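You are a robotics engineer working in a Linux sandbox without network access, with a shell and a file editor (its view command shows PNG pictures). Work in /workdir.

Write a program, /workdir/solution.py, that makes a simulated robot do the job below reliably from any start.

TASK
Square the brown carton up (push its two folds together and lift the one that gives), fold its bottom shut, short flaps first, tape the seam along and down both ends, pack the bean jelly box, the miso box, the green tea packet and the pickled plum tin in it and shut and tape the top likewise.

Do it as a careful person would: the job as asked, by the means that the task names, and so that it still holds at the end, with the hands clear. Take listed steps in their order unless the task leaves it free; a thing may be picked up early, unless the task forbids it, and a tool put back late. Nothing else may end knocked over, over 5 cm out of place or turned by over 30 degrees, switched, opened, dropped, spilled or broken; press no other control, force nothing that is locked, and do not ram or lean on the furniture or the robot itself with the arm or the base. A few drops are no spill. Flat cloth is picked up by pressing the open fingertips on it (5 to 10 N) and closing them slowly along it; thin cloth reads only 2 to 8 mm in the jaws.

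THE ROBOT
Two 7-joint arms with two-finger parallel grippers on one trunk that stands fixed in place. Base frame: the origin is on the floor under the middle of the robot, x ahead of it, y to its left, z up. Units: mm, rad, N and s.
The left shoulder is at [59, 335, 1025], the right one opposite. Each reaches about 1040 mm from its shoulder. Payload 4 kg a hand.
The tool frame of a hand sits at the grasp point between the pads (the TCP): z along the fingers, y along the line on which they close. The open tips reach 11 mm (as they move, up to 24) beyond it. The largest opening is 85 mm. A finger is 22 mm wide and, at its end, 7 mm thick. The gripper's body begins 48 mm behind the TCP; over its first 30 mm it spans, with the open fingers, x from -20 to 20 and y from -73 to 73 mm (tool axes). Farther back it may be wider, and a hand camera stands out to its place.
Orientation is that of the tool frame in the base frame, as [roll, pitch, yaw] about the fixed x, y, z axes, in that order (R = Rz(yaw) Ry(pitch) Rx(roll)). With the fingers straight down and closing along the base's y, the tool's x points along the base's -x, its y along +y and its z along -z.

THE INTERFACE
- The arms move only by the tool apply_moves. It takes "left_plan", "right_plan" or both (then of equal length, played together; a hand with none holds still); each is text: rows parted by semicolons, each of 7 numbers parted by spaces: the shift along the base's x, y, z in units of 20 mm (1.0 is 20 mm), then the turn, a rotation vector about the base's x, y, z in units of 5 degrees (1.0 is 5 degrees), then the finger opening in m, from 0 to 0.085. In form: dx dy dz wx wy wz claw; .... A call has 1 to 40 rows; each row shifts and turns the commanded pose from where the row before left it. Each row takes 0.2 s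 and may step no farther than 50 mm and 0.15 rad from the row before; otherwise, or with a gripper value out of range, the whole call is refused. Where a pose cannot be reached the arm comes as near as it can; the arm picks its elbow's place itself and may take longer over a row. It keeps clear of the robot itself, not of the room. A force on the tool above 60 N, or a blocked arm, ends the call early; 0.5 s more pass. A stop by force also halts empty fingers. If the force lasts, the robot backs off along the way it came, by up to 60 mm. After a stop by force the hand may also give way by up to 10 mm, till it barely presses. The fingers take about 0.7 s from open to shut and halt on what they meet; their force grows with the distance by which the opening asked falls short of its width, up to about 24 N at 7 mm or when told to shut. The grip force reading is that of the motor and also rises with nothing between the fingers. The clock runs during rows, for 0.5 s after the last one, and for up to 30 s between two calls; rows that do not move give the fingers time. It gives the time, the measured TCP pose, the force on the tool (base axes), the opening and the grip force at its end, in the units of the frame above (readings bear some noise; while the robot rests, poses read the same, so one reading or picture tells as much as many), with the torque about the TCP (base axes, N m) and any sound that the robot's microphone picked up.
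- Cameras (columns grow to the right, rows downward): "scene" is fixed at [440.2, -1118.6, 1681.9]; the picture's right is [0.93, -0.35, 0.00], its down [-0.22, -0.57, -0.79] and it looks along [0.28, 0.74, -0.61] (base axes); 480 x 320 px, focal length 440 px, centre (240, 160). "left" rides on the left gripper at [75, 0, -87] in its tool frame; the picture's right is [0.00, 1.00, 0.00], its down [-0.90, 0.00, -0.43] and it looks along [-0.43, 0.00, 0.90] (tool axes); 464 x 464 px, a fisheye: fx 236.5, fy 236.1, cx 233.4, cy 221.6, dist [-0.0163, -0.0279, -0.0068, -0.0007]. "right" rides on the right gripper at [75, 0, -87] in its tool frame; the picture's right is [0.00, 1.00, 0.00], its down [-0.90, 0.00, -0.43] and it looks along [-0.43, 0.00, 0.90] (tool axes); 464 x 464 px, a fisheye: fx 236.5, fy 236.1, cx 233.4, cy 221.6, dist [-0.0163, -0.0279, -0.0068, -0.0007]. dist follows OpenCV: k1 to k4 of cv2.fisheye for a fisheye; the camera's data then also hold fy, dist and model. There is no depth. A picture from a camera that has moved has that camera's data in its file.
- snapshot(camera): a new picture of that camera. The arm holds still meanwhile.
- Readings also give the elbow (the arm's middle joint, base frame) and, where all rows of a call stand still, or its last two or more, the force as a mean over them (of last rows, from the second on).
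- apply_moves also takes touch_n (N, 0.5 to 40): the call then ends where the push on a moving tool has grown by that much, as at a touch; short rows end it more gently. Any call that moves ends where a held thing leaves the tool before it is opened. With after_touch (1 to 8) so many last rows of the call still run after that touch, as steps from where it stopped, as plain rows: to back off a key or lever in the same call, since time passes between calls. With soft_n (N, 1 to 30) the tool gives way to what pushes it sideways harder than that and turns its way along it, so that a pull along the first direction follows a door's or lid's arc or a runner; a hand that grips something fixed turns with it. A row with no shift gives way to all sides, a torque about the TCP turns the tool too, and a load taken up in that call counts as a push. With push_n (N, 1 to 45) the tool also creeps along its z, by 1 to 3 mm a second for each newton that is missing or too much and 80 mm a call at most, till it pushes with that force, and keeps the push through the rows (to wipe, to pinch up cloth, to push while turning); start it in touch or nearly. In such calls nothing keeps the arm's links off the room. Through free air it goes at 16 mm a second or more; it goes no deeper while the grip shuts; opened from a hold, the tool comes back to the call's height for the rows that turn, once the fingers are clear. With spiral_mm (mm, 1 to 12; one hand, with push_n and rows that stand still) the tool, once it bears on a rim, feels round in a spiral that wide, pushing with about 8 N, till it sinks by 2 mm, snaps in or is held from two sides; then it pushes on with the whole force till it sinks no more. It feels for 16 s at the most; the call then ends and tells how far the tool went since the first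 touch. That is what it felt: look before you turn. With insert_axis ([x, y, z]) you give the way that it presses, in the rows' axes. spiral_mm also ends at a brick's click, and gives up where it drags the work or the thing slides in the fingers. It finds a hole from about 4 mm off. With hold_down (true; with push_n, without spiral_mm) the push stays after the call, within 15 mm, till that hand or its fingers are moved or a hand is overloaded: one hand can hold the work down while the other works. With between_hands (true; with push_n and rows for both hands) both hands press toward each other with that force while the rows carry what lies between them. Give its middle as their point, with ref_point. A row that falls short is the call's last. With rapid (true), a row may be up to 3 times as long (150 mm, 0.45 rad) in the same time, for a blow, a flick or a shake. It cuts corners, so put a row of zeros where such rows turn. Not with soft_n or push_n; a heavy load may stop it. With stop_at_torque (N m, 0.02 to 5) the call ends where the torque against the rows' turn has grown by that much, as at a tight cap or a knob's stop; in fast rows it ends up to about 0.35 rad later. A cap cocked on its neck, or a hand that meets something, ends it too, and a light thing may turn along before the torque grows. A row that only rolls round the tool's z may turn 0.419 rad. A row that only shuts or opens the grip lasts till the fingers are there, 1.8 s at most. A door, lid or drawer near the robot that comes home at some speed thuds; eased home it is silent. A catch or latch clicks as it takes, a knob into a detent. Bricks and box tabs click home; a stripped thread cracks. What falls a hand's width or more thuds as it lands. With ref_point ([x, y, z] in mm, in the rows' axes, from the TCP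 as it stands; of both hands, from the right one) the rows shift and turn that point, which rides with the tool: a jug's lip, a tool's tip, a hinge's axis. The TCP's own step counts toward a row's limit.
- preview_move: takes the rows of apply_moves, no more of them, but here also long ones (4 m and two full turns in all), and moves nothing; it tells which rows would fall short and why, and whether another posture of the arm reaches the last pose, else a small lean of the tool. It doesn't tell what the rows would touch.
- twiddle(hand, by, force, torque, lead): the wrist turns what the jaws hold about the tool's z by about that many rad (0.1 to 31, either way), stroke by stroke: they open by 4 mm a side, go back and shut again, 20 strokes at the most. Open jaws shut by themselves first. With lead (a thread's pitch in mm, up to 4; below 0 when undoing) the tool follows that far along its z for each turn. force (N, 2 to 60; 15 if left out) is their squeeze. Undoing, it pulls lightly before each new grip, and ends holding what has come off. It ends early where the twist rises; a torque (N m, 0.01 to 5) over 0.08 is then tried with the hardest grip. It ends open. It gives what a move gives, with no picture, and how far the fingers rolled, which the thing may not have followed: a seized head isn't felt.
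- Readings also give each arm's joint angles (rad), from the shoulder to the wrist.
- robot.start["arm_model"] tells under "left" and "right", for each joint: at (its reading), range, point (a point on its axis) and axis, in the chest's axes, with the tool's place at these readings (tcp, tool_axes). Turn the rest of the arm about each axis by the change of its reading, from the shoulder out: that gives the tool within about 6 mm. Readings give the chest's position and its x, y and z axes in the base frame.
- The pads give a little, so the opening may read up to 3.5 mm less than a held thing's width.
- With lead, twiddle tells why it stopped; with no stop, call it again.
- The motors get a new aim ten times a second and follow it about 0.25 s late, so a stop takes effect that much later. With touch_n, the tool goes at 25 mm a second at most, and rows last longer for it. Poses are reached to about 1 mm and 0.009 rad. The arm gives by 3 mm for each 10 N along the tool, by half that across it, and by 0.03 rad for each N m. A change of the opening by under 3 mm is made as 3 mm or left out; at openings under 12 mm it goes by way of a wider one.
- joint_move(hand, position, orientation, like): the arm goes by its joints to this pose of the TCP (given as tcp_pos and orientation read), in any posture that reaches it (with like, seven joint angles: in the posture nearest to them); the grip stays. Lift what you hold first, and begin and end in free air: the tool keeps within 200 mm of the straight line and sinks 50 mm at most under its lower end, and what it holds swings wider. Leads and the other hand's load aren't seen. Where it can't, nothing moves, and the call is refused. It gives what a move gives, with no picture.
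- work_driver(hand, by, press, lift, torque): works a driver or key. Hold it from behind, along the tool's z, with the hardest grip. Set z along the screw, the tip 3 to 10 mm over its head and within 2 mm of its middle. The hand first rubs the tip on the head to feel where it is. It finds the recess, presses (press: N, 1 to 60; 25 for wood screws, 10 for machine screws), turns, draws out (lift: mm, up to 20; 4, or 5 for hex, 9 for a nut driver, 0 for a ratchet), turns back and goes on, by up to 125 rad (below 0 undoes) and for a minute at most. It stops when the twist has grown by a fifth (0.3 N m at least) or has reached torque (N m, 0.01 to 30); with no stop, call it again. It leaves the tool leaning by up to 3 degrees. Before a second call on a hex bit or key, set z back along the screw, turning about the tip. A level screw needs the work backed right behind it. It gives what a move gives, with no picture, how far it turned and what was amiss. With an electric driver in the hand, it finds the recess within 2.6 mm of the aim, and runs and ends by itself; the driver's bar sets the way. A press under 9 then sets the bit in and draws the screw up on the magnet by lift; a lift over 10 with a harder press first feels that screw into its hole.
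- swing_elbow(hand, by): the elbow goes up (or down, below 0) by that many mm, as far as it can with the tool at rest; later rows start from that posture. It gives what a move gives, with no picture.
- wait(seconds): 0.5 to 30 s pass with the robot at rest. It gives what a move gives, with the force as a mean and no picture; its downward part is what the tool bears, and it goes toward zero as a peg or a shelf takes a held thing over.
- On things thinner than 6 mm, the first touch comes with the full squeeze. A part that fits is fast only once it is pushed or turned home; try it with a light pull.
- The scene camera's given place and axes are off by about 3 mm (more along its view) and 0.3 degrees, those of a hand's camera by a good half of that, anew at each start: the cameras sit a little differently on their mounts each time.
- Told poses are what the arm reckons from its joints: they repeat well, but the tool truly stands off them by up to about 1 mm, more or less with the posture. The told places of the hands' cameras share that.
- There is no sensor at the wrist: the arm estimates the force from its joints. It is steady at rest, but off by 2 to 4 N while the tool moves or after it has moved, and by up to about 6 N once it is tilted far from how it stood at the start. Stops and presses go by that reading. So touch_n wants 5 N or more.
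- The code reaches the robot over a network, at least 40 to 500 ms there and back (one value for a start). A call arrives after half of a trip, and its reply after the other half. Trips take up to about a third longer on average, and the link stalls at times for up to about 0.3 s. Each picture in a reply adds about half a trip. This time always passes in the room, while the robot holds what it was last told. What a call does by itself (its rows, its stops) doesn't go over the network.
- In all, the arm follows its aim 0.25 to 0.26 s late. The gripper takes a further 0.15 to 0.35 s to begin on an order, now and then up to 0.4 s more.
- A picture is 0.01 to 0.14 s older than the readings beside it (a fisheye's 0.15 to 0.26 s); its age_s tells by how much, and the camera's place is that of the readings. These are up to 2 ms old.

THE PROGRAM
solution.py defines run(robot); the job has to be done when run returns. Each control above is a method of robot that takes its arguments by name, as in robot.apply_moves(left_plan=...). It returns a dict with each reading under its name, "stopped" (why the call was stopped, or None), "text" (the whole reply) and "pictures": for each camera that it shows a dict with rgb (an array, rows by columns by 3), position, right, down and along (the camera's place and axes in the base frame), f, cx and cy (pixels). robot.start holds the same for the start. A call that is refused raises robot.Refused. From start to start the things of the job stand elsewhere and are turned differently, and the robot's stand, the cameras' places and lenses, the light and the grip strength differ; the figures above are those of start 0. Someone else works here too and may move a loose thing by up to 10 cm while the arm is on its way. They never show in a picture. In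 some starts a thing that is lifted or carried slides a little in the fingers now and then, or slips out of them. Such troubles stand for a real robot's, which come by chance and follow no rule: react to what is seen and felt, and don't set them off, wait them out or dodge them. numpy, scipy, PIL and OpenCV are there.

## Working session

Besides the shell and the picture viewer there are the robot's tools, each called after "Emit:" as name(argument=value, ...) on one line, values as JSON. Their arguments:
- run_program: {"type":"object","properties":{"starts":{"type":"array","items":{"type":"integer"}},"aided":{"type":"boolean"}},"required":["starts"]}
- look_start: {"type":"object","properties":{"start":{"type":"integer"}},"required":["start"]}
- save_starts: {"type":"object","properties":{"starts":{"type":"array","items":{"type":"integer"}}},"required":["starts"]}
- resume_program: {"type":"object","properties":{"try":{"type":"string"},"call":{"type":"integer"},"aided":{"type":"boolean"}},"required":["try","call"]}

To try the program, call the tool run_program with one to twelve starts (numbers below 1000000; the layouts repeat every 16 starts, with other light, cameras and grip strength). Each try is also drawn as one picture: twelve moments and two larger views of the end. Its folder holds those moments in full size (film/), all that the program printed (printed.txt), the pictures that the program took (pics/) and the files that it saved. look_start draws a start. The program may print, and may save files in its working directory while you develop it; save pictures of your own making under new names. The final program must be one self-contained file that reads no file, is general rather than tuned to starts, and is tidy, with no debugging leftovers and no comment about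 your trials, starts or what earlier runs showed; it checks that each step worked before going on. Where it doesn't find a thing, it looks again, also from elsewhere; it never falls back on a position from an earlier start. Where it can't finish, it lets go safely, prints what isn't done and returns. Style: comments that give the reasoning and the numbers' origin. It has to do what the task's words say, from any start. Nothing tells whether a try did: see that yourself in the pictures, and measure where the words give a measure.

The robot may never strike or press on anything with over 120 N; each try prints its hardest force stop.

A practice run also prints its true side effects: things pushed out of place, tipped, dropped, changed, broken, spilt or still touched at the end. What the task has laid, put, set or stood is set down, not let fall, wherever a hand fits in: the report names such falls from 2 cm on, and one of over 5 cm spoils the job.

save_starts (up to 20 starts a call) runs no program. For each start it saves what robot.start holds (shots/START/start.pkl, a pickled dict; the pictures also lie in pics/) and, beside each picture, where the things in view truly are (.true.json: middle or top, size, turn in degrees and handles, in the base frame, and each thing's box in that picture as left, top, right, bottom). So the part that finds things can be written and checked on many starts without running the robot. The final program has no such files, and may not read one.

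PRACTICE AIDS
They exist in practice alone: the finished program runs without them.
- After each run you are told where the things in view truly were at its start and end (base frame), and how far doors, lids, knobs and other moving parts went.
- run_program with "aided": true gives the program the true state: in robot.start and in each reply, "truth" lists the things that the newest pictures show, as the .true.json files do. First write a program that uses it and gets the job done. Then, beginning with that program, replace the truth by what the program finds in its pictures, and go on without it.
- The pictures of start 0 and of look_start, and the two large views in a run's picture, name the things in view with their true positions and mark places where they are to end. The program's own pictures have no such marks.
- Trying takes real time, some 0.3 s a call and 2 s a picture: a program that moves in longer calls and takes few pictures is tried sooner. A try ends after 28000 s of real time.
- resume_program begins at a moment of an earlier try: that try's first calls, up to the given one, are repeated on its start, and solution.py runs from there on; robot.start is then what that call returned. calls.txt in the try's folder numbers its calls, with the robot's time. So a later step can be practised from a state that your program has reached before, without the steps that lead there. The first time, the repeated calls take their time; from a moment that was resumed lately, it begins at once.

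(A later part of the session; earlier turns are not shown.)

```bash
cd /workdir; cat src/40_planner.py
```

```text
# ---------------------------------------------------------------------------------------
# Planning. A score of 1 means that every ball has the room it wants, 0 that one touches.
# ---------------------------------------------------------------------------------------

GOOD, PASSABLE = 0.7, 0.3


def fittest(score):
    """Which candidates pass; if hardly any do, those that come nearest, so that better ones can be bred from them."""
    return np.argsort(-score, kind="stable")[:max(12, (score > 0.05).sum())]


class Plan:
    """Many candidate ways for one or both hands through the same stages, of which one is chosen.

    fill(plan, *arguments) draws the free choices and adds the stages. Given a parent, the
    choices are drawn near to those of its best candidates.
    """

    def __init__(self, fill, arguments, random, count, parent=None, spread=0.0):
        self.random, self.count, self.parent, self.spread = random, count, parent, spread
        self.draws, self.stages, self.solids, self.ways, self.cost = [], [], [], {}, {}
        self.other = {}     # from which pose on a resting arm will be where (as balls), if not where it is
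        self.busy = ()      # hands that are at work already, and so must go on from their present posture
        self.through = ()   # hands whose wrist has to pass through straight, which it does with the elbow well out
        self.correction = np.eye(3), 0 * Z, 0 * Z
        self.score, self.merit, self.best, self.joints, self.elite = -99.0, -99.0, {}, {}, []
        fill(self, *arguments)

    def some(self, low, high):
        draw = self.random.uniform(0, 1, self.count)
        if self.parent:
            bred = np.resize(self.parent.draws[len(self.draws)][self.parent.elite], self.count)
            draw = np.clip(bred + self.random.normal(0, self.spread, self.count) * (np.arange(self.count) > 1), 0, 0.999)
        self.draws.append(draw)
        return low + (high - low) * draw

    def any(self, *choices):
        return np.array(choices)[self.some(0, len(choices)).astype(int)]

    def add(self, stage, solids, **poses):
        """Appends a pose for each hand (one left out stays), with poses between for the checks."""
        full = lambda a, *shape: np.broadcast_to(a, (self.count, *shape))
        poses = {h: Pose(full(p.place, 3), full(p.tool, 3, 3), p.gap, full(p.press, 3)) for h, p in poses.items()}
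        poses = {**{h: way[-1] for h, way in self.ways.items()}, **poses}
        lines = {h: between((way[-1].place, way[-1].tool), (poses[h].place, poses[h].tool), 32, 0.3)
                 for h, way in self.ways.items()}
        parts = max([n for n, _ in lines.values()], default=1)
        for k in range(1, parts + 1):
            for hand, pose in poses.items():
                self.ways.setdefault(hand, []).append(Pose(*lines[hand][1](k / parts), pose.gap) if k < parts else pose)
            self.stages.append(stage if k == parts else None)
            self.solids.append(solids)

    def poses(self, *stages):
        """The chosen poses of these stages, for each hand."""
        return {h: [Pose(p.place[self.best[h]] + p.press[self.best[h]], p.tool[self.best[h]], p.gap).carried(*self.correction)
                    for p, stage in zip(way, self.stages) if stage in stages] for h, way in self.ways.items()}

    def follow(self, planned, seen):
        """Moves the plan with a thing that isn't quite where it was planned for. Tells whether that will do."""
        self.correction = seen.axes @ planned.axes.T, planned.centre, level(seen.centre, planned.centre[2])
        return near(planned, seen)

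    def outcome(self):
        spin, start, end = self.correction
        return self.result.turned(spin, end + spin @ (self.result.centre - start))

    def placed(self, arm, hand, k, which):
        """The hand's balls at the kth pose of some candidates: centres, radius and room."""
        pose, balls = self.ways[hand][k], arm.hand(self.ways[hand][k].gap)
        return pose.place[which, None] + balls[:, :3] @ flip(pose.tool[which]), balls[:, 3], balls[:, 4]

    def shortlist(self, arm, hand, now, still):
        """One hand's best (bonus, score, candidate, postures); still is the resting arm's balls, if any."""
        def room(k, centres, radius, wanted):
            free = np.hstack([distance(centres[:, part], self.solids[k], (radius + wanted)[part].max())
                              for part in np.array_split(np.arange(len(radius)), 1 + len(radius) // 30)])
            balls = [still] + [balls for first, balls in self.other.items() if first <= k]
            if balls[-1] is not None:
                free = np.minimum(free, distance_to_balls(centres, balls[-1]) - 8)
            return ((free - radius) / wanted).min(1)

        way, cost = self.ways[hand], self.cost.get(hand, 0) + np.zeros(self.count)
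        score = np.minimum(1, np.min([arm.stretch(p.place + p.press, p.tool) for p in way], 0))
        top = fittest(score)
        if score.max() < -1.5:
            return []
        for k in range(len(way)):
            score[top] = np.minimum(score[top], room(k, *self.placed(arm, hand, k, top)))
            top = top[fittest(score[top])]
        top = top[np.argsort(cost[top] - score[top])[:40]]

        # Postures for the first pose: from the present one, and from seeds all over the joints' ranges.
        seeds = 1 if hand in self.busy else max(20, 120 // len(top))
        which = np.repeat(top, seeds)
        q = self.random.uniform(arm.low, arm.high, (len(which), 7))
        q[:, 0], q[:, 1], q[:, 3] = q[:, 0] * 0.6, np.abs(q[:, 1]) * 0.7, np.abs(q[:, 3])
        for k in range(min(seeds, 5)):
            q[k::seeds] = now + self.random.normal(0, 0.15 * k, (len(top), 7))
        if self.parent and seeds > 1:
            q[5::seeds] = self.parent.joints[hand][0]
        q = wrap(arm.track(q, way[0].place[which], way[0].tool[which], 22, 1e-3)[0], 2 * np.pi)
        score, path = score[which], np.zeros((len(which), 0, 7))
        for k, pose in enumerate(way):
            q, error, points = arm.track(q, pose.place[which], pose.tool[which], 3)
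            links = arm.links(points)
            own = norm(links[:, :3, None] - self.placed(arm, hand, k, which)[0][:, None, ::3]).min((1, 2))
            score = np.min([score, 2 - error / 2, arm.ease(q, k and hand in self.through), (own - 75) / 40,
                            arm.spare(points, pose.place[which]) / 2, room(k, links, LINKS[:, 3], LINKS[:, 4])], 0)
            if not k and hand not in self.busy:     # what joint_move has to get to
                score = np.minimum(score, (arm.elbow_rise(points) - 20) / 40)
            alive = fittest(score)
            q, which, score, path = q[alive], which[alive], score[alive], np.hstack([path, q[:, None]])[alive]
        # An elbow that is high and on its own side leaves the most freedom for the steps to come.
        elbow = (points[alive, 3] - arm.shoulder) @ vec(0, 0.4 * SIDE[hand], 1)
        if hand in self.through:
            elbow = 3 * np.minimum(SIDE[hand] * (arm.forward(path[:, 0])[2][:, 3] - arm.shoulder)[:, 1], 260)
        travel = np.abs(path[:, 0] - now).max(1) + 2 * (path[:, 0, 5] * now[5] < 0)     # a wrist that flips swings wide
        bonus = elbow / 2000 - cost[which] - 0.05 * travel
        chosen = []
        for i in np.argsort(-score - bonus):
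            if len(chosen) < 60 and sum(c[2] == which[i] for c in chosen) < 2:
                chosen.append((bonus[i], score[i], which[i], path[i]))
        return chosen

    def choose(self, bot):
        hands = list(self.ways)
        still = bot.balls(OTHER[hands[0]]) if len(hands) == 1 else None
        lists = []
        for hand in hands:
            lists.append(self.shortlist(bot.arms[hand], hand, bot.joints(hand), still))
            if not lists[-1]:
                return self
        bodies = {}

        def body(hand, entry):
            if id(entry) not in bodies:
                bodies[id(entry)] = [bot.arms[hand].body(q[None], pose.gap) for q, pose in zip(entry[3], self.ways[hand])]
            return bodies[id(entry)]

        def apart(a, b):
            # The robot itself refuses to bring its two arms nearer than about 8 mm.
            return min(((cdist(p[0], q[0]) - s[:, :1] - t[:, 0] - 8) / np.maximum(s[:, 1:], t[:, 1])).min()
                       for (p, s), (q, t) in zip(body(hands[0], a), body(hands[1], b)))

        # Sets in the order of their own merit, till none can be among the best in spite of the room between the arms.
        ranking = []
        for entries in sorted(itertools.product(*lists), key=lambda es: -min(e[1] for e in es) - np.mean([e[0] for e in es]))[:900]:
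            bonus, score = np.mean([e[0] for e in entries]), min(e[1] for e in entries)
            if len(ranking) > 5 and score + bonus <= ranking[5][0]:
                break
            score = min(score, apart(*entries)) if len(hands) == 2 else score
            ranking = sorted(ranking + [(score + bonus, score, entries)], key=lambda r: -r[0])[:6]
        self.merit, self.score, entries = ranking[0]
        self.best, self.joints = ({h: e[i] for h, e in zip(hands, entries)} for i in (2, 3))
        self.elite = [e[2] for _, _, entries in ranking for e in entries]
        return self


def best_plan(bot, what, options, enough=GOOD):
    """The plan of the first of these options, each (fill, arguments...), that is good; or else the best."""
    best = None
    for fill, *arguments in options:
        plan = Plan(fill, arguments, bot.random, 500).choose(bot)
        for spread, hopeless in ((0.25, -5), (0.18, -2), (0.12, -0.8), (0.1, 0), (0.06, 0.15)):
            if hopeless < plan.score < enough + spread:
                plan = max(plan, Plan(fill, arguments, bot.random, 150, plan, spread).choose(bot), key=lambda p: p.merit)
        if best is None or plan.score > best.score:
            best = plan
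        if plan.score >= enough:
            break
    if best is None or best.score < PASSABLE:
        raise NoWay("no way to " + what)
    return best


def plan_aside(plan, hand, pose, solids, other):
    """A pose some way off that is clear of the other arm's balls."""
    shift = vec(plan.some(-150, 100), SIDE[hand] * plan.some(0, 250), plan.some(0, 150))
    plan.other[0], plan.cost = other, {hand: norm(shift) / 1000}
    plan.add("aside", solids, **{hand: pose + shift})


def find_route(arm, start, goal, gap, solids, other, seed):
    """Postures from start to goal between which the joints can turn evenly, clear of everything."""
    def clearance(q):
        centres, sizes = arm.body(q, gap)
        free = np.minimum(distance(centres, solids, 100), distance_to_balls(centres, other)) - sizes[:, 0]
        own = norm(centres[:, :3, None] - centres[:, None, len(LINKS)::3]).min((1, 2)) - 75
        place, _, points, _ = arm.forward(q)
        return np.column_stack([free[:, :len(LINKS)].min(1), free[:, len(LINKS):].min(1), own,
                                arm.elbow_rise(points) - 10, 15 * arm.spare(points, place)])

    random, ends = np.random.default_rng(seed), clearance(np.array([start, goal]))
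    centres, sizes = arm.body(goal[None], gap)
    if (distance_to_balls(centres, other) - sizes[:, 0]).min() < 8:
        return None     # the other arm has to go first
    if len(arm.load) and start[5] * goal[5] < 0:
        # With a load, joint_move seldom takes a wrist through straight. Rows do, if it bends in the elbow's plane.
        for k in range(300):
            passage = np.tile((start + goal) / 2 + random.normal(0, 0.1 + k / 500, 7), (18, 1))
            passage[:, 4], passage[:, 5] = 0, np.sign(start[5]) * np.linspace(BENT, -BENT, 18)
            if clearance(passage).min() > 40 and arm.ease(passage, True).min() >= 1 and passage[0, 3] > 0.9:
                legs = [find_route(arm, a, b, gap, solids, other, seed) for a, b in ((start, passage[0]), (passage[-1], goal))]
                return legs[0] + legs[1] if all(legs) else None
        return None

    def advance(a, b):
        """The last free posture on the way from a to b."""
        q = np.linspace(a, b, int(np.abs(b - a).max() / 0.05) + 2)
        # 30 mm all round, but near either end no more than there is at that end.
        wanted = np.minimum(30, np.min([room - 4 + 25 * col(norm(q - end)) for room, end in zip(ends, (start, goal))], 0))
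        blocked = np.flatnonzero((clearance(q) < wanted).any(1))
        return q[max(blocked[0] - 2, 0)] if len(blocked) else b

    # Two trees of free ways grow from both ends till they meet; a branch is a list of postures.
    trees = [[start]], [[goal]]
    low, high = np.maximum(arm.low + 0.15, (-9, 0.15, -9, 0.5, -9, -9, -9)), arm.high - 0.15
    for k in range(1200):
        target, branches = np.clip((start, goal)[k % 2] + random.normal(0, min(k / 40, 1), 7) * random.uniform(), low, high), {}
        if len(arm.load):
            target[5] = np.copysign(max(abs(target[5]), BENT), start[5])
        for side in (k % 2, 1 - k % 2):
            nearest = min(trees[side], key=lambda branch: norm(branch[-1] - target))
            reached, wanted = advance(nearest[-1], target), target
            branches[side], target = nearest + [reached], reached
            trees[side].append(branches[side])
        if reached is wanted:
            route, short = branches[0] + branches[1][::-1], [start]
            while len(route) > 1:
                skip = next((i for i in range(len(route) - 1, 1, -1) if advance(route[0], route[i]) is route[i]), 1)
                route = route[skip:]
                short.append(route[0])
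            return short
    return None
```

```bash
cd /workdir; sed -n 415,741p src/80_job.py; cat src/90_run.py
```

```text
    def deepest(self, wall):
        """How far a short flap can be folded in before its tip meets what is packed."""
        inward = self.carton.axes[:, 0] * (2 - wall)
        tops = [corners(thing.solids())[..., 2].max() for thing in self.contents() if (thing.centre - self.carton.centre) @ inward > 0]
        room = self.carton.flap(wall)[0][2] - max(tops, default=0) - 3
        return 90 + np.degrees(np.arcsin(min(room / FLAP, 0.45)))

    def crease(self):
        """Folds each short flap in, so that it stays more than half shut."""
        bot, hands = self.bot, self.nearest(self.spot)
        for _ in range(7):
            self.put_in_place()
            wall = min((1, 3), key=lambda i: (self.carton.flaps[1, i] > 45, self.deepest(i)))
            if self.carton.flaps[1, wall] > 45:
                return
            self.stand_back(hands[1])
            try:
                plan = self.prepare("fold a short flap", lambda: [
                    (plan_crease, hands[0], self.carton, wall, self.deepest(wall) - less, self.around) for less in (0, 8)])
            except NoWay:
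                hands.reverse()
                continue
            bot.play(plan, "near")
            bot.play(plan, "edge", step=4)
            if self.carton.flaps[1, wall] < 10 and self.check_there(hands[0], 3):
                bot.retreat()       # the fingers have gone down beside the edge
                self.see_flaps([wall])
                continue
            bot.play(plan, "fold", step=6, angle=0.06)
            if self.check_there(hands[0], 9):
                bot.call("wait", seconds=8)     # for the crease to take its set
            bot.play(plan, "leave", step=12)
            self.carton = plan.outcome()
            self.see_flaps([wall])
        raise Trouble("a short flap would not fold")

    def fold_long(self, plan, hand):
        """Folding a long flap takes up to 15 N; far more means that it has met a short flap's edge."""
        bot, self.folds[hand] = self.bot, plan
        bot.play(plan, "near", only=hand, step=10)
        if bot.play(plan, "fold", only=hand, step=6, angle=0.06, touch_n=32):
            raise Trouble("a long flap jammed")
        bot.play(plan, "press", only=hand, step=6)

    def fold_three(self):
        """Folds the short flaps, and one hand holds them down till the other one has folded a long flap onto them."""
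        if self.busy:       # it has been tried before, and the flaps have sprung back since
            self.busy, self.carton = set(), self.carton.folded([1, 3], 0.6 * SPANNED)
            self.see_flaps([0, 1, 2, 3])
        self.crease()
        bot, (holder, helper) = self.bot, self.nearest(self.carton.centre)
        plan = self.prepare("fold a long flap", lambda: [(plan_long_flap, helper, self.carton, self.around, wall)
                                                         for wall in sorted((1, 3), key=self.deepest)])
        bot.play(plan, "over", only=holder)
        bot.play(plan, "catch", "span", only=holder, step=5, angle=0.05)
        self.carton, self.busy = self.carton.folded([1, 3], SPANNED), {holder}
        self.see_carton()
        plan.follow(plan.result, self.carton)
        self.fold_long(plan, helper)
        bot.play(plan, "withdraw", only=holder)
        bot.play(plan, "turn", only=helper, step=6)
        self.carton, self.busy = plan.outcome(), {helper}

    def reseat(self, hand):
        """A hand that holds a long flap may have dragged the carton, and be in the other flap's way. Then it eases
        off and slides to its place. Tells whether it had to.
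        """
        bot, plan = self.bot, self.folds[hand]
        plan.follow(plan.result, self.carton)
        seat = plan.poses("press", "turn")[hand][-1]
        off = norm(level(seat.place - bot.told[hand].place)) > 7
        bot.go({hand: [Pose(level(bot.place(hand), seat.place[2] + 20), bot.tool(hand), 0), seat + Z * 20] * int(off) + [seat]}, step=5)
        return off

    def fold_last(self):
        """Folds the other long flap, and leaves the left hand holding them all."""
        bot, hand, plan = self.bot, next(h for h in HANDS if h not in self.busy), None
        later = bot.arms["left"].balls(self.folds["left"].joints["left"][-1], 62) if hand == "right" else bot.balls("right")
        for _ in range(3):
            if not self.reseat(OTHER[hand]) and plan:
                break
            plan = self.prepare("fold a long flap", lambda: [(plan_long_flap, hand, self.carton, self.around, None, later)])
        self.fold_long(plan, hand)
        bot.play(plan, "turn", step=6, angle=0.06)
        bot.play(self.folds["left"], "spread", "hold", only="left", step=5)
        bot.play(self.folds["right"], "leave", only="right")
        self.holding, self.busy = self.folds["left"].poses("spread")["left"][-1], {"left"}
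        self.carton = self.carton.folded([0, 1, 2, 3], 90)
        self.see_carton()

    def slide_gun(self, goal):
        """goal() gives where the gun is to lie."""
        bot = self.bot
        plan = self.prepare("slide the tape gun", lambda: [(plan_gun_slide, self.things[GUN], goal(), self.around(without=[GUN]))], GUN, "right")
        self.take(plan, "on", GUN, "right", 22)
        bot.play(plan, "slide", gap=0, step=8, angle=0.04)
        bot.grip(right=50)
        bot.play(plan, "leave")
        self.things[GUN], self.taken = plan.outcome(), None

    def take_gun(self):
        """The gun is carried by a steep grip; where the arm doesn't reach that, it first slides the gun nearer."""
        def excess():
            way = bot.arms["right"].shoulder - at_gun(self.things[GUN], grip, 0).back(WRIST).place
            return unit(level(way)), norm(way) - REACH[1] + 20

        def nearer():
            home.append(self.things[GUN])
            return home[-1].turned(np.eye(3), home[-1].centre + excess()[0] * (excess()[1] + 15))

        bot, grip, home = self.bot, gun_grip(), []
        if excess()[1] > 0:
            self.slide_gun(nearer)
            if not self.gun_taken:      # else it has only fallen there
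                self.gun_home = self.gun_home or home[-1]
        plan = self.prepare("take the tape gun", lambda: [(plan_gun, self.things[GUN], grip, self.around())], GUN, "right")
        self.take(plan, "on", GUN, "right", 22)
        lying = self.things.pop(GUN)
        self.gun_taken = self.gun_taken or lying
        self.hold_gun(grip)
        bot.carrying.add("right")
        bot.play(plan, "up", gap=0, step=10)
        self.see_grip()

    def roll(self, plan, stage, into, extra, bounds, give=4.8):
        """Rolls tape onto a face of the carton, and gives the shift into that face which this took.

        The tape sticks under 5 N or more, but 8 N prise the gun out of line. So the roller goes a
        little at a time, and its aim is corrected (within bounds) till the arm gives by so many mm.
        """
        bot = self.bot
        for pose in plan.poses(stage)["right"]:
            bot.go({"right": [pose + into * extra]}, step=6, angle=0.05)
            extra = np.clip(extra + give - (bot.told["right"].place - bot.place("right")) @ into, *bounds)
        return extra

    def roll_end(self, plan, stage, into):
        for more in (0, 3):
            since = len(self.bot.heard)
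            extra = self.roll(plan, stage, into, more, (more, more + 6), 4.8 + more)
            if self.bot.heard[since:].count("rip") > 1:
                return {"right": into * extra}
        raise Trouble("the tape did not stick to the carton's end")

    def check_tape(self, since, rips):
        """Tape that sticks is heard coming off the roll every 18 mm; where it goes on after a gap, it snaps."""
        if "snap" in self.bot.heard[since:] or len(self.bot.heard) - since < rips:
            raise Trouble("the tape did not stick all along the seam")

    def lay_tape(self, plan):
        bot, far = self.bot, self.carton.axes[:, 0]
        bot.play(plan, "start", only="left", step=6)
        self.roll_end(plan, "up", -far)
        since = len(bot.heard)
        bot.play(plan, "over", only="right", step=6, angle=0.05)
        extra = self.roll(plan, "on", -Z, 0, (-6, 8))
        self.check_tape(since, 4)
        bot.play(plan, "make way", only="left", step=12)
        bot.play(plan, "brace", only="left", step=6)
        self.holding = plan.poses("brace")["left"][0] + Z * HOLD
        self.roll(plan, "along", -Z, extra, (extra - 3, extra + 3))
        bot.play(plan, "round", only="right", shift={"right": -Z * extra}, step=6, angle=0.05)
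        shift = self.roll_end(plan, "down", far)
        self.check_tape(since, 13)
        for stage in ("cut", "cut again"):
            bot.play(plan, stage, only="right", shift=shift, step=4, angle=0.03)
            if bot.heard[-1] == "snap":
                return
        raise Trouble("the blade did not cut the tape")

    def tape(self):
        if self.grip:       # a try has failed, and the gun may have shifted in the fingers
            self.put_gun_back()
            self.see_carton()
        self.take_gun()
        bot, solids = self.bot, self.around()
        for _ in range(4):
            plan = best_plan(bot, "tape the seam", [(plan_tape, self.carton, self.grip, self.holding, solids)])
            bot.begin(plan, solids)
            if self.see_grip():
                break
        try:
            self.lay_tape(plan)
        except Trouble:
            # Going back the way it came would drag at the carton: the gun is drawn off along its handle.
            bot.go({"right": [Pose(bot.place("right"), bot.tool("right"), 0) - bot.tool("right") @ self.grip[1][0] * 70]})
            bot.trail = []
            raise
        bot.play(plan, "leave", only="right", step=10)
        bot.play(plan, "let go")
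        self.busy, bot.trail = set(), []

    def put_gun_back(self):
        if not self.grip:
            self.take_gun()
        bot, solids = self.bot, self.around()
        self.see_grip()
        if not self.busy:
            self.stand_back("left")
        for _ in range(4):
            grip = self.grip
            self.hold_gun(None)     # the plan is to bring the gun to the table, not to keep it clear of it
            try:
                plan = best_plan(bot, "put the tape gun back", [(plan_gun, self.gun_taken, grip, solids, 0)])
            finally:
                self.hold_gun(grip)
            bot.begin(plan, solids)
            if self.see_grip():
                break
        lying = plan.poses("on")["right"][0]
        bot.go({"right": [lying + Z * 15]})
        bot.go({"right": [lying + Z * -2]}, step=3)
        bot.carrying.clear()
        self.hold_gun(None)
        self.things[GUN], self.gun_taken, self.taken = self.gun_taken, None, None
        bot.grip(right=50)
        bot.go({"right": [p.opened(50) for p in plan.poses("start", "hover")["right"][::-1]]})
        bot.trail = []
        self.see_thing(GUN, "right")

    def finish_seam(self):
        if self.gun_taken:
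            self.put_gun_back()
        self.see_carton()

    def slide_gun_home(self):
        if self.gun_home:
            self.slide_gun(lambda: self.gun_home)

    def foot(self, name):
        """Where a thing is to stand. The hand fits in only on the carton's middle line, so there is a stack toward each end.

        They are kept as low as can be, for the short flaps must dip in to take a crease. With 12 mm
        left to the end walls, the longest things stand 16 mm apart.
        """
        def stacked(ends):
            """With the rest put toward these ends: how high it all gets, and where this thing stands."""
            spans = [(*np.sort(c[:, 0])[[0, -1]], c[:, 2].max()) for t in self.packed.values() for c in [np.vstack(corners(t.solids()))]]
            for (length, _, height), end in zip(sizes, ends):
                along, floor = end * min(LONG / 2 - 12 - length / 2, 62), SUNK - HIGH / 2
                under = [span for span in spans if span[0] - 4 < along + length / 2 and along - length / 2 < span[1] + 4]
                if under:
                    low, high, floor = max(under, key=lambda span: span[2])
                    along = np.clip((low + high) / 2, -abs(along), abs(along))
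                spans.append((along - length / 2, along + length / 2, floor + height))
            low, high, top = spans[-len(sizes)]
            return round(max(span[2] for span in spans)), vec((low + high) / 2, 0, top - sizes[0][2])

        rest = [name] + [other for other in GOODS if other in self.things and other != name]
        sizes = [self.things[other].outline()[0] for other in rest]
        return self.carton.centre + self.carton.axes @ min(map(stacked, itertools.product((1, -1), repeat=len(rest))), key=lambda s: s[0])[1]

    def pack(self, name):
        if name in self.packed:
            return
        bot, (hand, other) = self.bot, self.nearest(self.things[name].centre)
        self.stand_back(other)
        self.see_carton()
        self.put_in_place()
        carton = self.carton
        plan = self.prepare("pack the " + name, lambda: [
            (plan_pack, hand, self.things[name], spare, carton, self.foot(name), self.around(without=[TRAY]), self.around(without=[name]))
            for spare in (18, 12)], name, hand)
        width = self.things[name].outline()[0][1]
        self.take(plan, "near", name, hand, width)
        bot.carrying.add(hand)
        bot.play(plan, "lift", gap=0, step=12)
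        plan.follow(carton, carton)
        bot.play(plan, "carry", gap=0, step=18)
        self.see_carton()
        if not plan.follow(carton, self.carton) or bot.play(plan, "in", gap=0, step=10, touch_n=12):
            raise Trouble("the way into the carton was not free")
        # A touch that comes much too early is the other stack's edge: then the thing goes down nearer to its end wall.
        foot = (plan.outcome().centre - self.carton.centre) @ self.carton.axes
        shift, down = {hand: 0 * Z}, plan.poses("down")[hand][0]
        bot.go({hand: [down.opened(0) - 3 * Z]}, step=4, touch_n=7)
        if (bot.place(hand) - down.place)[2] > 15:
            shift[hand] = self.carton.axes[:, 0] * np.sign(foot[0]) * 8
            bot.go({hand: [bot.told[hand] + 8 * Z, bot.told[hand] + 8 * Z + shift[hand]]}, step=4)
            bot.go({hand: [down.opened(0) - 3 * Z + shift[hand]]}, step=4, touch_n=7)
        bot.carrying.clear()
        self.note_packed(plan.outcome().moved(np.append(shift[hand][:2], 0)))
        bot.grip(**{hand: width + 9})
        bot.trail = []
        bot.play(plan, "leave", shift=shift, step=15)

    def recover(self):
        """After trouble the hands go back, and what they had picked up and no longer hold is looked for."""
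        self.bot.retreat()
        if self.taken and not self.bot.carrying:
            self.hold_gun(None)
            self.find_fallen(*self.taken)

    def manage(self, name, step):
        """Tells whether a step got done. After trouble it is begun anew, from how things then stand."""
        for attempt in range(4):
            try:
                if attempt:
                    self.recover()
                step()
                self.bot.trail = []
                return True
            except (Trouble, self.bot.robot.Refused) as trouble:
                print("As I went to %s: %s." % (name, trouble))
        return False

    def give_up(self):
        """Puts down what is held and takes the hands off the carton."""
        def let_go(hand):
            self.bot.go({hand: [self.bot.told[hand].back(60) + Z * 60]}, touch_n=25)

        steps = [self.bot.retreat] + [lambda hand=hand: let_go(hand) for hand in self.busy]
        for step in steps + [lambda: self.grip and self.put_gun_back(), self.slide_gun_home]:
            with contextlib.suppress(Trouble, self.bot.robot.Refused):
                step()

    def steps(self):
        def seal(end):
            return [("fold the %s's short flaps and a long one" % end, self.fold_three), ("fold its last flap", self.fold_last),
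                    ("tape the " + end, self.tape), ("put the tape gun back", self.finish_seam)]

        return ([("find the things", self.survey), ("choose where to work", self.choose_spot), ("square the carton", self.square),
                 ("stand the carton bottom up", lambda: self.stand(-1)), ("put it in place", self.put_in_place)]
                + seal("bottom")
                + [("turn the carton over", lambda: self.stand(-1)), ("put it in place", self.put_in_place)]
                + [("pack the " + name, lambda name=name: self.pack(name)) for name in GOODS]
                + seal("top") + [("slide the tape gun home", self.slide_gun_home)])


def run(robot):
    job = Job(robot)
    steps = job.steps()
    for k, (name, step) in enumerate(steps):
        if not job.manage(name, step):
            job.give_up()
            print("Not done: %s." % "; ".join(name for name, _ in steps[k:]))
            return
    print("The carton is packed, and taped shut at both ends.")
```

```bash
cd /workdir; cat src/50_motion.py; cat dev/mock.py; cat tmp/flatmap.py
```

```text
# ---------------------------------------------------------------------------------------
# Moving
# ---------------------------------------------------------------------------------------

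class Bot:
    """The robot, with its last readings and the poses that its hands were last told."""

    def __init__(self, robot):
        self.robot, self.last, self.heard = robot, robot.start, []
        self.carrying, self.random = set(), np.random.default_rng(0)
        self.trail = []     # the rows since the hands last began something, each as poses by hand
        self.arms = {h: Arm(robot.start, h) for h in HANDS}
        self.told = {h: Pose(self.place(h), self.tool(h), min(85.0, self.gap(h))) for h in HANDS}

    def place(self, hand):
        return np.array(self.last[hand + "_tcp_pos"], float)

    def tool(self, hand):
        return Rotation.from_euler("xyz", self.last[hand + "_orientation"]).as_matrix()

    def gap(self, hand):
        return float(self.last[hand + "_finger_gap"])

    def force(self, hand):
        return np.array(self.last[hand + "_force"], float)

    def joints(self, hand):
        return np.array(self.last[hand + "_joint angles"], float)

    def balls(self, hand, loaded=True):
        balls = self.arms[hand].balls(self.joints(hand), self.gap(hand))
        return balls if loaded else balls[:len(balls) - len(self.arms[hand].load)]

    def call(self, control, **arguments):
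        self.last = {**self.last, **getattr(self.robot, control)(**arguments)}
        self.heard += re.findall(r"rip|snap", " ".join(re.findall(r"heard:.*", self.last["text"])))    # the tape's sounds
        for hand in self.carrying:
            if self.gap(hand) < 12 or re.search(r"(%s hand\)|^[^(]*): the held thing left" % hand, self.last["stopped"] or ""):
                self.halted()
                self.carrying, self.trail = set(), []
                raise Slipped("it slipped out of the fingers")

    def halted(self):
        """After a stop the robot goes on from where the hands are."""
        self.told = {h: Pose(self.place(h), self.tool(h), self.told[h].gap) for h in HANDS}

    def go(self, ways, step=20.0, angle=0.1, **options):
        """Takes the hands through lists of poses together, in rows of at most step mm and angle rad.

        Tells whether a touch that was asked for ended the move; any other stop is Trouble.
        """
        rows, last = [], {h: self.told[h] for h in ways}
        for poses in zip(*ways.values()):
            poses = dict(zip(ways, poses))
            lines = {h: between((last[h].place, last[h].tool), (p.place, p.tool), step, angle) for h, p in poses.items()}
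            parts = max(n for n, _ in lines.values())
            rows += [{h: Pose(*lines[h][1](t), np.interp(t, (0, 1), (last[h].gap, p.gap))) for h, p in poses.items()}
                     for t in np.linspace(0, 1, parts + 1)[1:]]
            last = poses
        while rows:
            self.call("apply_moves", **{h + "_plan": self.write(h, [row[h] for row in rows[:40]]) for h in ways}, **options)
            stop = re.search(r"(stopped in|out of reach.*?|fell short.*?) row (\d+).*", self.last["text"])
            done = int(stop.group(2)) if stop else 40
            self.trail, rows = self.trail + rows[:done], rows[done:]
            if stop or self.last["stopped"]:
                self.halted()
                if "as much as was asked" in self.last["text"]:
                    return True
                # Card that leaves two open tips is taken for a lost load and ends the call too: then go on.
                if "the held thing left" not in self.last["text"]:
                    raise Stopped("a move was stopped: %s" % (self.last["stopped"] or "out of reach"))
                rows = rows or self.trail[-1:]
        return False

    def retreat(self):
        """Takes the hands back along the way that they came; if that is blocked by now, back along their fingers."""
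        trail, self.trail = self.trail[::-1], []
        # After a jam the last rows lie beyond where the hands have got.
        off = [max(norm(self.place(h) - pose.place) for h, pose in row.items()) for row in trail] + [np.inf]
        trail = trail[next((k + 1 for k in range(len(trail)) if off[k] < off[k + 1]), 0):]
        for hands, rows in itertools.groupby(trail, key=tuple):
            rows = list(rows)
            self.carrying -= {h for h in hands if any(row[h].gap for row in rows)}
            if self.go({h: [row[h] for row in rows] for h in hands}, 45, 0.14, touch_n=25):
                for hand in {h for row in trail for h in row if self.told[h].place[2] < TABLE + 350}:
                    self.go({hand: [self.told[hand].back(80) + Z * 40]}, touch_n=25)
                break
        self.trail = []

    def write(self, hand, poses):
        """Poses as the text of rows, in the interface's units, within its limits of 50 mm and 0.15 rad."""
        rows = []
        for pose in poses:
            told = self.told[hand]
            shift, spin = pose.place - told.place, rotvec(pose.tool @ told.tool.T)
            shift, spin = shift * min(1, 49 / (norm(shift) + 1e-9)), spin * min(1, 0.148 / (norm(spin) + 1e-9))
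            rows.append(" ".join("%.5f" % n for n in (*shift / 20, *np.degrees(spin) / 5, pose.gap / 1000)))
            self.told[hand] = Pose(told.place + shift, Rotation.from_rotvec(spin).as_matrix() @ told.tool, pose.gap)
        return ";".join(rows)

    def play(self, plan, *stages, shift=None, gap=None, only=None, **options):
        """Plays stages of a plan; if given, with a correction to each hand's places, another opening, or one hand only."""
        ways = {h: [(p if gap is None else p.opened(gap)) + (shift or {}).get(h, 0) for p in way]
                for h, way in plan.poses(*stages).items() if only in (None, h)}
        return self.go(ways, **options)

    def grip(self, **gaps):
        self.go({h: [self.told[h].opened(gap)] for h, gap in gaps.items()})

    def begin(self, plan, solids):
        """Brings the hands to a plan's first poses, in the postures that it needs."""
        first, self.trail = {h: way[0] for h, way in plan.poses(plan.stages[0]).items() if h not in plan.busy}, []
        gaps = {h: p.gap for h, p in first.items() if abs(p.gap - self.told[h].gap) > 3}
        if gaps:
            self.grip(**gaps)
        for attempt in range(7):
            if attempt == 2 and len(first) == 2:    # each hand is in the other one's way
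                coming = {h: np.vstack([self.balls(h), self.arms[h].balls(plan.joints[h][0], self.gap(h))]) for h in HANDS}
                self.begin(best_plan(self, "make way", [(plan_aside, h, self.told[h], solids, coming[OTHER[h]]) for h in HANDS]), solids)
            for hand in list(first)[::(1, -1)[attempt % 2]]:
                route = find_route(self.arms[hand], self.joints(hand), plan.joints[hand][0], self.gap(hand),
                                   solids, self.balls(OTHER[hand]), attempt)
                if route and self.travel(hand, route, first[hand], 1 / (1 + attempt / 2)):
                    del first[hand]
                self.trail = []
            if not first:
                self.trail = [{h: self.told[h] for h in plan.ways}]
                return
        raise NoWay("no free way for the arms")

    def travel(self, hand, route, end, stride):
        """Tells whether the arm kept to the route. joint_move finds no long ways, so it gets strides of some rad."""
        def pose(q):
            place, tool = (a[0] for a in self.arms[hand].forward(q[None])[:2])
            return end if np.allclose(q, route[-1]) else Pose(place, tool, end.gap)

        for start, goal in zip(route, route[1:]):
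            stops = np.linspace(start, goal, int(np.abs(goal - start).max() / stride) + 2)
            for before, q in zip(stops, stops[1:]):
                aimed = pose(q).opened(self.told[hand].gap)
                try:
                    self.call("joint_move", hand=hand, position=aimed.place.tolist(), like=q.tolist(),
                              orientation=Rotation.from_matrix(aimed.tool).as_euler("xyz").tolist())
                    if self.last["stopped"]:
                        self.halted()
                        raise Stopped("an arm was stopped on its way: %s" % self.last["stopped"])
                    self.told[hand] = aimed
                except self.robot.Refused:
                    # Rows can do what joint_move won't; if they fall short, there is another route from there.
                    with contextlib.suppress(Stopped):
                        self.go({hand: [pose(p).opened(aimed.gap) for p in np.linspace(before, q, 7)[1:]]}, 35, 0.12)
                if np.abs(self.joints(hand) - q).max() > 0.35 or norm(self.told[hand].place - aimed.place) > 1:
                    return False
        return True
import sys,json,pickle,glob,re,time,os; sys.path.insert(0,'/workdir/dev'); os.environ['OMP_NUM_THREADS']=os.environ['OPENBLAS_NUM_THREADS']='1'
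import numpy as np, build
from scipy.spatial.transform import Rotation as Rot
def make(i,last=99,noise=0,seed=0):
    G={}; exec(compile(build.dev(last,verbose=False,mock=True),'sol','exec'),G); st=pickle.load(open(f'/workdir/shots/{i}/start.pkl','rb')); rng=np.random.default_rng(seed)
    class R:
        class Refused(Exception): pass
        def __init__(s):
            s.start=st; s.arm={h:G['Arm'](st,h) for h in G['HANDS']}; s.q={h:np.array(st[h+'_joint angles']) for h in s.arm}; s.g={h:85 for h in s.arm}; s.t=0
            s.cmd={h:(np.array(st[h+'_tcp_pos']),Rot.from_euler('xyz',st[h+'_orientation']).as_matrix()) for h in s.arm}
        def out(s):
            o=dict(text='',stopped=None,clock=s.t)
            for h in s.arm: o.update({h+'_tcp_pos':s.cmd[h][0],h+'_orientation':Rot.from_matrix(s.cmd[h][1]).as_euler('xyz'),h+'_finger_gap':s.g[h],h+'_force':[0,0,0],h+'_joint angles':s.q[h],h+'_finger_force':0})
            return o
        def apply_moves(s,**k):
            for h in s.arm:
                if h+'_plan' in k:
                    rows=np.array([[float(x) for x in r.split()] for r in k[h+'_plan'].split(';')])
                    for r in rows:
                        s.cmd[h]=(s.cmd[h][0]+r[:3]*20,Rot.from_rotvec(np.radians(r[3:6]*5)).as_matrix()@s.cmd[h][1]); s.g[h]=max(r[6]*1000,20*(h in G['JOB'][0].bot.carrying))
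                        s.q[h]=s.arm[h].track(s.q[h][None],*s.cmd[h],2)[0][0]
            s.t+=len(rows)*.2+.8; o=s.out(); o['text']='heard: snap' if getattr(G['JOB'][0].bot,'tag','')=='cut' else 'heard: rip' if G['JOB'][0].grip else ''; return o
        def wait(s,seconds): s.t+=seconds; return s.out()
        def joint_move(s,hand,position,orientation,like):
            s.q[hand]=np.array(like); s.cmd[hand]=(np.array(position),Rot.from_euler('xyz',orientation).as_matrix()); s.t+=3.3; return s.out()
    J=G['Job']; L=json.load(open(f'/workdir/dev/layouts/{i}.json')); T=L['T']
    def survey(s):
        s.room=G['Room'](np.array(L['room'][0]),L['room'][1]); tt=G['true_thing']
        s.things={t.name:t for t in [tt(n,T[n]) for n in ('red tape gun','green tray',*G['GOODS'])]}
        s.carton=G['truth_carton'](T,None); s.carton.flaps=np.nan_to_num(s.carton.flaps)
    J.survey=survey
    if os.environ.get('STAND'):
        def stand(s): s.carton=G['Carton'](s.spot,G['turn'](G['Z'],s.seam),90).resting()
        J.square=stand; qt=J.quarter_turn; J.quarter_turn=lambda s,i,e=None:qt(s,i,e) if i else None
    for n in dir(J):
        if n.startswith('see_'): setattr(J,n,lambda s,*a,**k:90 if 0 else True)
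        if n.startswith('check_'): setattr(J,n,lambda s,*a,**k:True)
    J.check_there=lambda s,h,slack:slack!=3
    J.see_flaps=lambda s,w:s.carton.flaps[1,w].min()
    return G,R()
def one(a):
    i,last=a; G,r=make(i,last); t=time.time(); G['run'](r); open(f'/workdir/tmp/mock{i}.txt','w').write('\n'.join(G['LOG'])+'\n'); L=G['LOG']
    sc=[];k=None
    for l in L:
        if l.startswith('=='): k=l.split()[1]
        if l.startswith(' plan'):
            v=float(re.search(r'=(\d\.\d\d)',l).group(1))
            if v<.65: sc.append('%s:%s=%.2f'%(k,l.split()[1],v))
    f=max([n for n,l in enumerate(L) if 'PLAN FAIL' in l],default=None); sc+=['SLID']*sum('plan slide' in l for l in L)
    return '%2d %s %s | %s (%.0fs)'%(i,next((l.strip() for l in L if 'spot' in l),''),' '.join(sc),L[-1][:700],time.time()-t)+(''.join('\n     '+l[:250] for l in L[f:-1]) if f and 'no way' in L[-1] or "get at" in L[-1] else '')
if __name__=='__main__':
    from multiprocessing import Pool
    ids=[int(x) for x in sys.argv[1].split(',')] if sys.argv[1]!='all' else range(16); last=int(sys.argv[2]) if len(sys.argv)>2 else 99
    for s in Pool(2).imap(one,[(i,last) for i in ids]): print(s,flush=True)
import sys,os,textwrap; sys.path.insert(0,'/workdir/dev')
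from mock import *
import cv2
src=open('/workdir/src/80_job.py').read(); i=src.index('    def handier'); j=src.index('    def squarings')
code=textwrap.dedent(src[i:j]).replace('    if room.depth(carton.centre + way[best])','    print(length[best],yaw[best],slip[best],np.round(np.array(scores)[:,best],2).tolist())\n    if room.depth(carton.centre + way[best])')
ims=[]
for i in eval(sys.argv[1]):
    G,r=make(i,99); job=G['Job'](r); job.survey(); G['print']=print; exec(code,G)
    im=np.full((400,520,3),255,np.uint8); P=lambda p:(int(220-p[1]*.35),int(380-p[0]*.35))
    def draw(sol,c):
        for q in G['corners'](sol): cv2.polylines(im,[cv2.convexHull(np.array([P(p) for p in q]))],True,c,1)
    draw(job.room.table,(0,120,200)); draw(job.room.rest,(120,120,120))
    for t in job.things.values(): draw(t.solids(),(0,160,0))
    draw(job.carton.solids(),(0,0,255))
    try: draw(G['handier'](job).solids(),(255,0,0))
    except Exception as e: print(e)
    for h in G['HANDS']: cv2.circle(im,P(job.bot.arms[h].shoulder),4,(0,0,0),-1); cv2.circle(im,P(job.bot.arms[h].shoulder),int(860*.35),(255,200,200),1)
    cv2.putText(im,'%d'%i,(5,15),0,.5,(0,0,0)); ims.append(im)
cv2.imwrite('/workdir/tmp/m.png',np.vstack([np.hstack(ims[:3]),np.hstack(ims[3:])]))
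```

```bash
cd /workdir; python3 tmp/flatmap.py "[6,5,0,3,8,12]"; ls runs | tail -30 | tr '\n' ' '; awk -v a=2 -v b=2 '/^==/{k=$2} k>=a&&k<=b' runs/065_start406/log.txt | sed -E 's/[0-9.>-]*>[0-9.>-]*//g' | head -50 | cut -c1-220
```

```text
80 21 15 [4.81, 5.34, 0.84, 10.21, 0.89, 1.46, 2.51, 1.92, 1.0, 9.0]
110 6 5 [4.81, 5.05, 1.71, 13.66, 1.03, 1.83, 1.21, 1.27, 1.02, 9.0]
100 27 15 [4.57, 5.13, 4.5, 11.78, 1.05, 1.97, 2.77, 2.69, 1.12, 9.0]
80 24 0 [1.08, 7.04, 1.68, 9.35, 1.03, 3.07, 3.94, 3.02, 1.44, 9.0]
70 21 0 [1.19, 8.13, 9.54, 7.58, 1.01, 2.38, 2.15, 2.21, 1.57, 9.0]
110 18 0 [1.01, 8.3, 8.28, 2.05, 1.09, 2.47, 3.36, 3.42, 2.01, 9.0]
060_start312 061_start0 061_start4 062_start125 063_start125 064_start125 065_start401 065_start402 065_start403 065_start405 065_start406 065_start407 065_start408 065_start410 065_start411 065_start412 065_start413 065_start415 066_start402 066_start403 066_start407 066_start413 067_start406 067_start407 067_start412 067_start413 068_start407 069_start407 070_start407 071_start407 == 2 square the carton  call 4  t=7
 plan square the carton =0.33    178s ['l az92 ln42', 'r az-101 ln41']
      why: 0.33 l low5 [-7 -4 -4] s29
   13    70 hover     L e[0 0 0] F[2 3 2] g0 R e[0 0 0] F[-1  1  1] g37 
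   16    78 down      L e[0 0 0] F[1 2 2] g0 R e[0 0 0] F[0 0 0] g37 
   17    78 low       L e[0 0 0] F[2 0 0] g0 R e[0 0 0] F[-2  1  0] g37 
   18    81 squeeze   L e[ 5 12  0] F[ 4 12  3] g0 R e[ -1 -10  -1] F[ -4 -13   0] g40 
   19    89 crack     L e[ 2  5 -2] F[ 4  7 -1] g0 R e[ 0 -4  1] F[-3 -5  1] g37 
   20    95 raise     L e[0 0 1] F[ 3  5 -2] g0 R e[ 0 -2 10] F[-5 -3 16] g50 
   21    98 let go    L e[ 0 -1  0] F[0 2 0] g0 R e[ 1 -2 10] F[-4 -2 15] g50 
   23   102 beyond    L e[0 0 0] F[ 0  1 -1] g0 R e[ 1 -4  9] F[-4 -3 13] g38 stopped in row 14 (right hand): the held thing left the tool
   26   123 back      L e[0 0 0] F[ 2  1 -1] g0 R e[0 0 2] F[-1  0  5] g37 stopped in row 4 (right hand): the held thing left the tool
```

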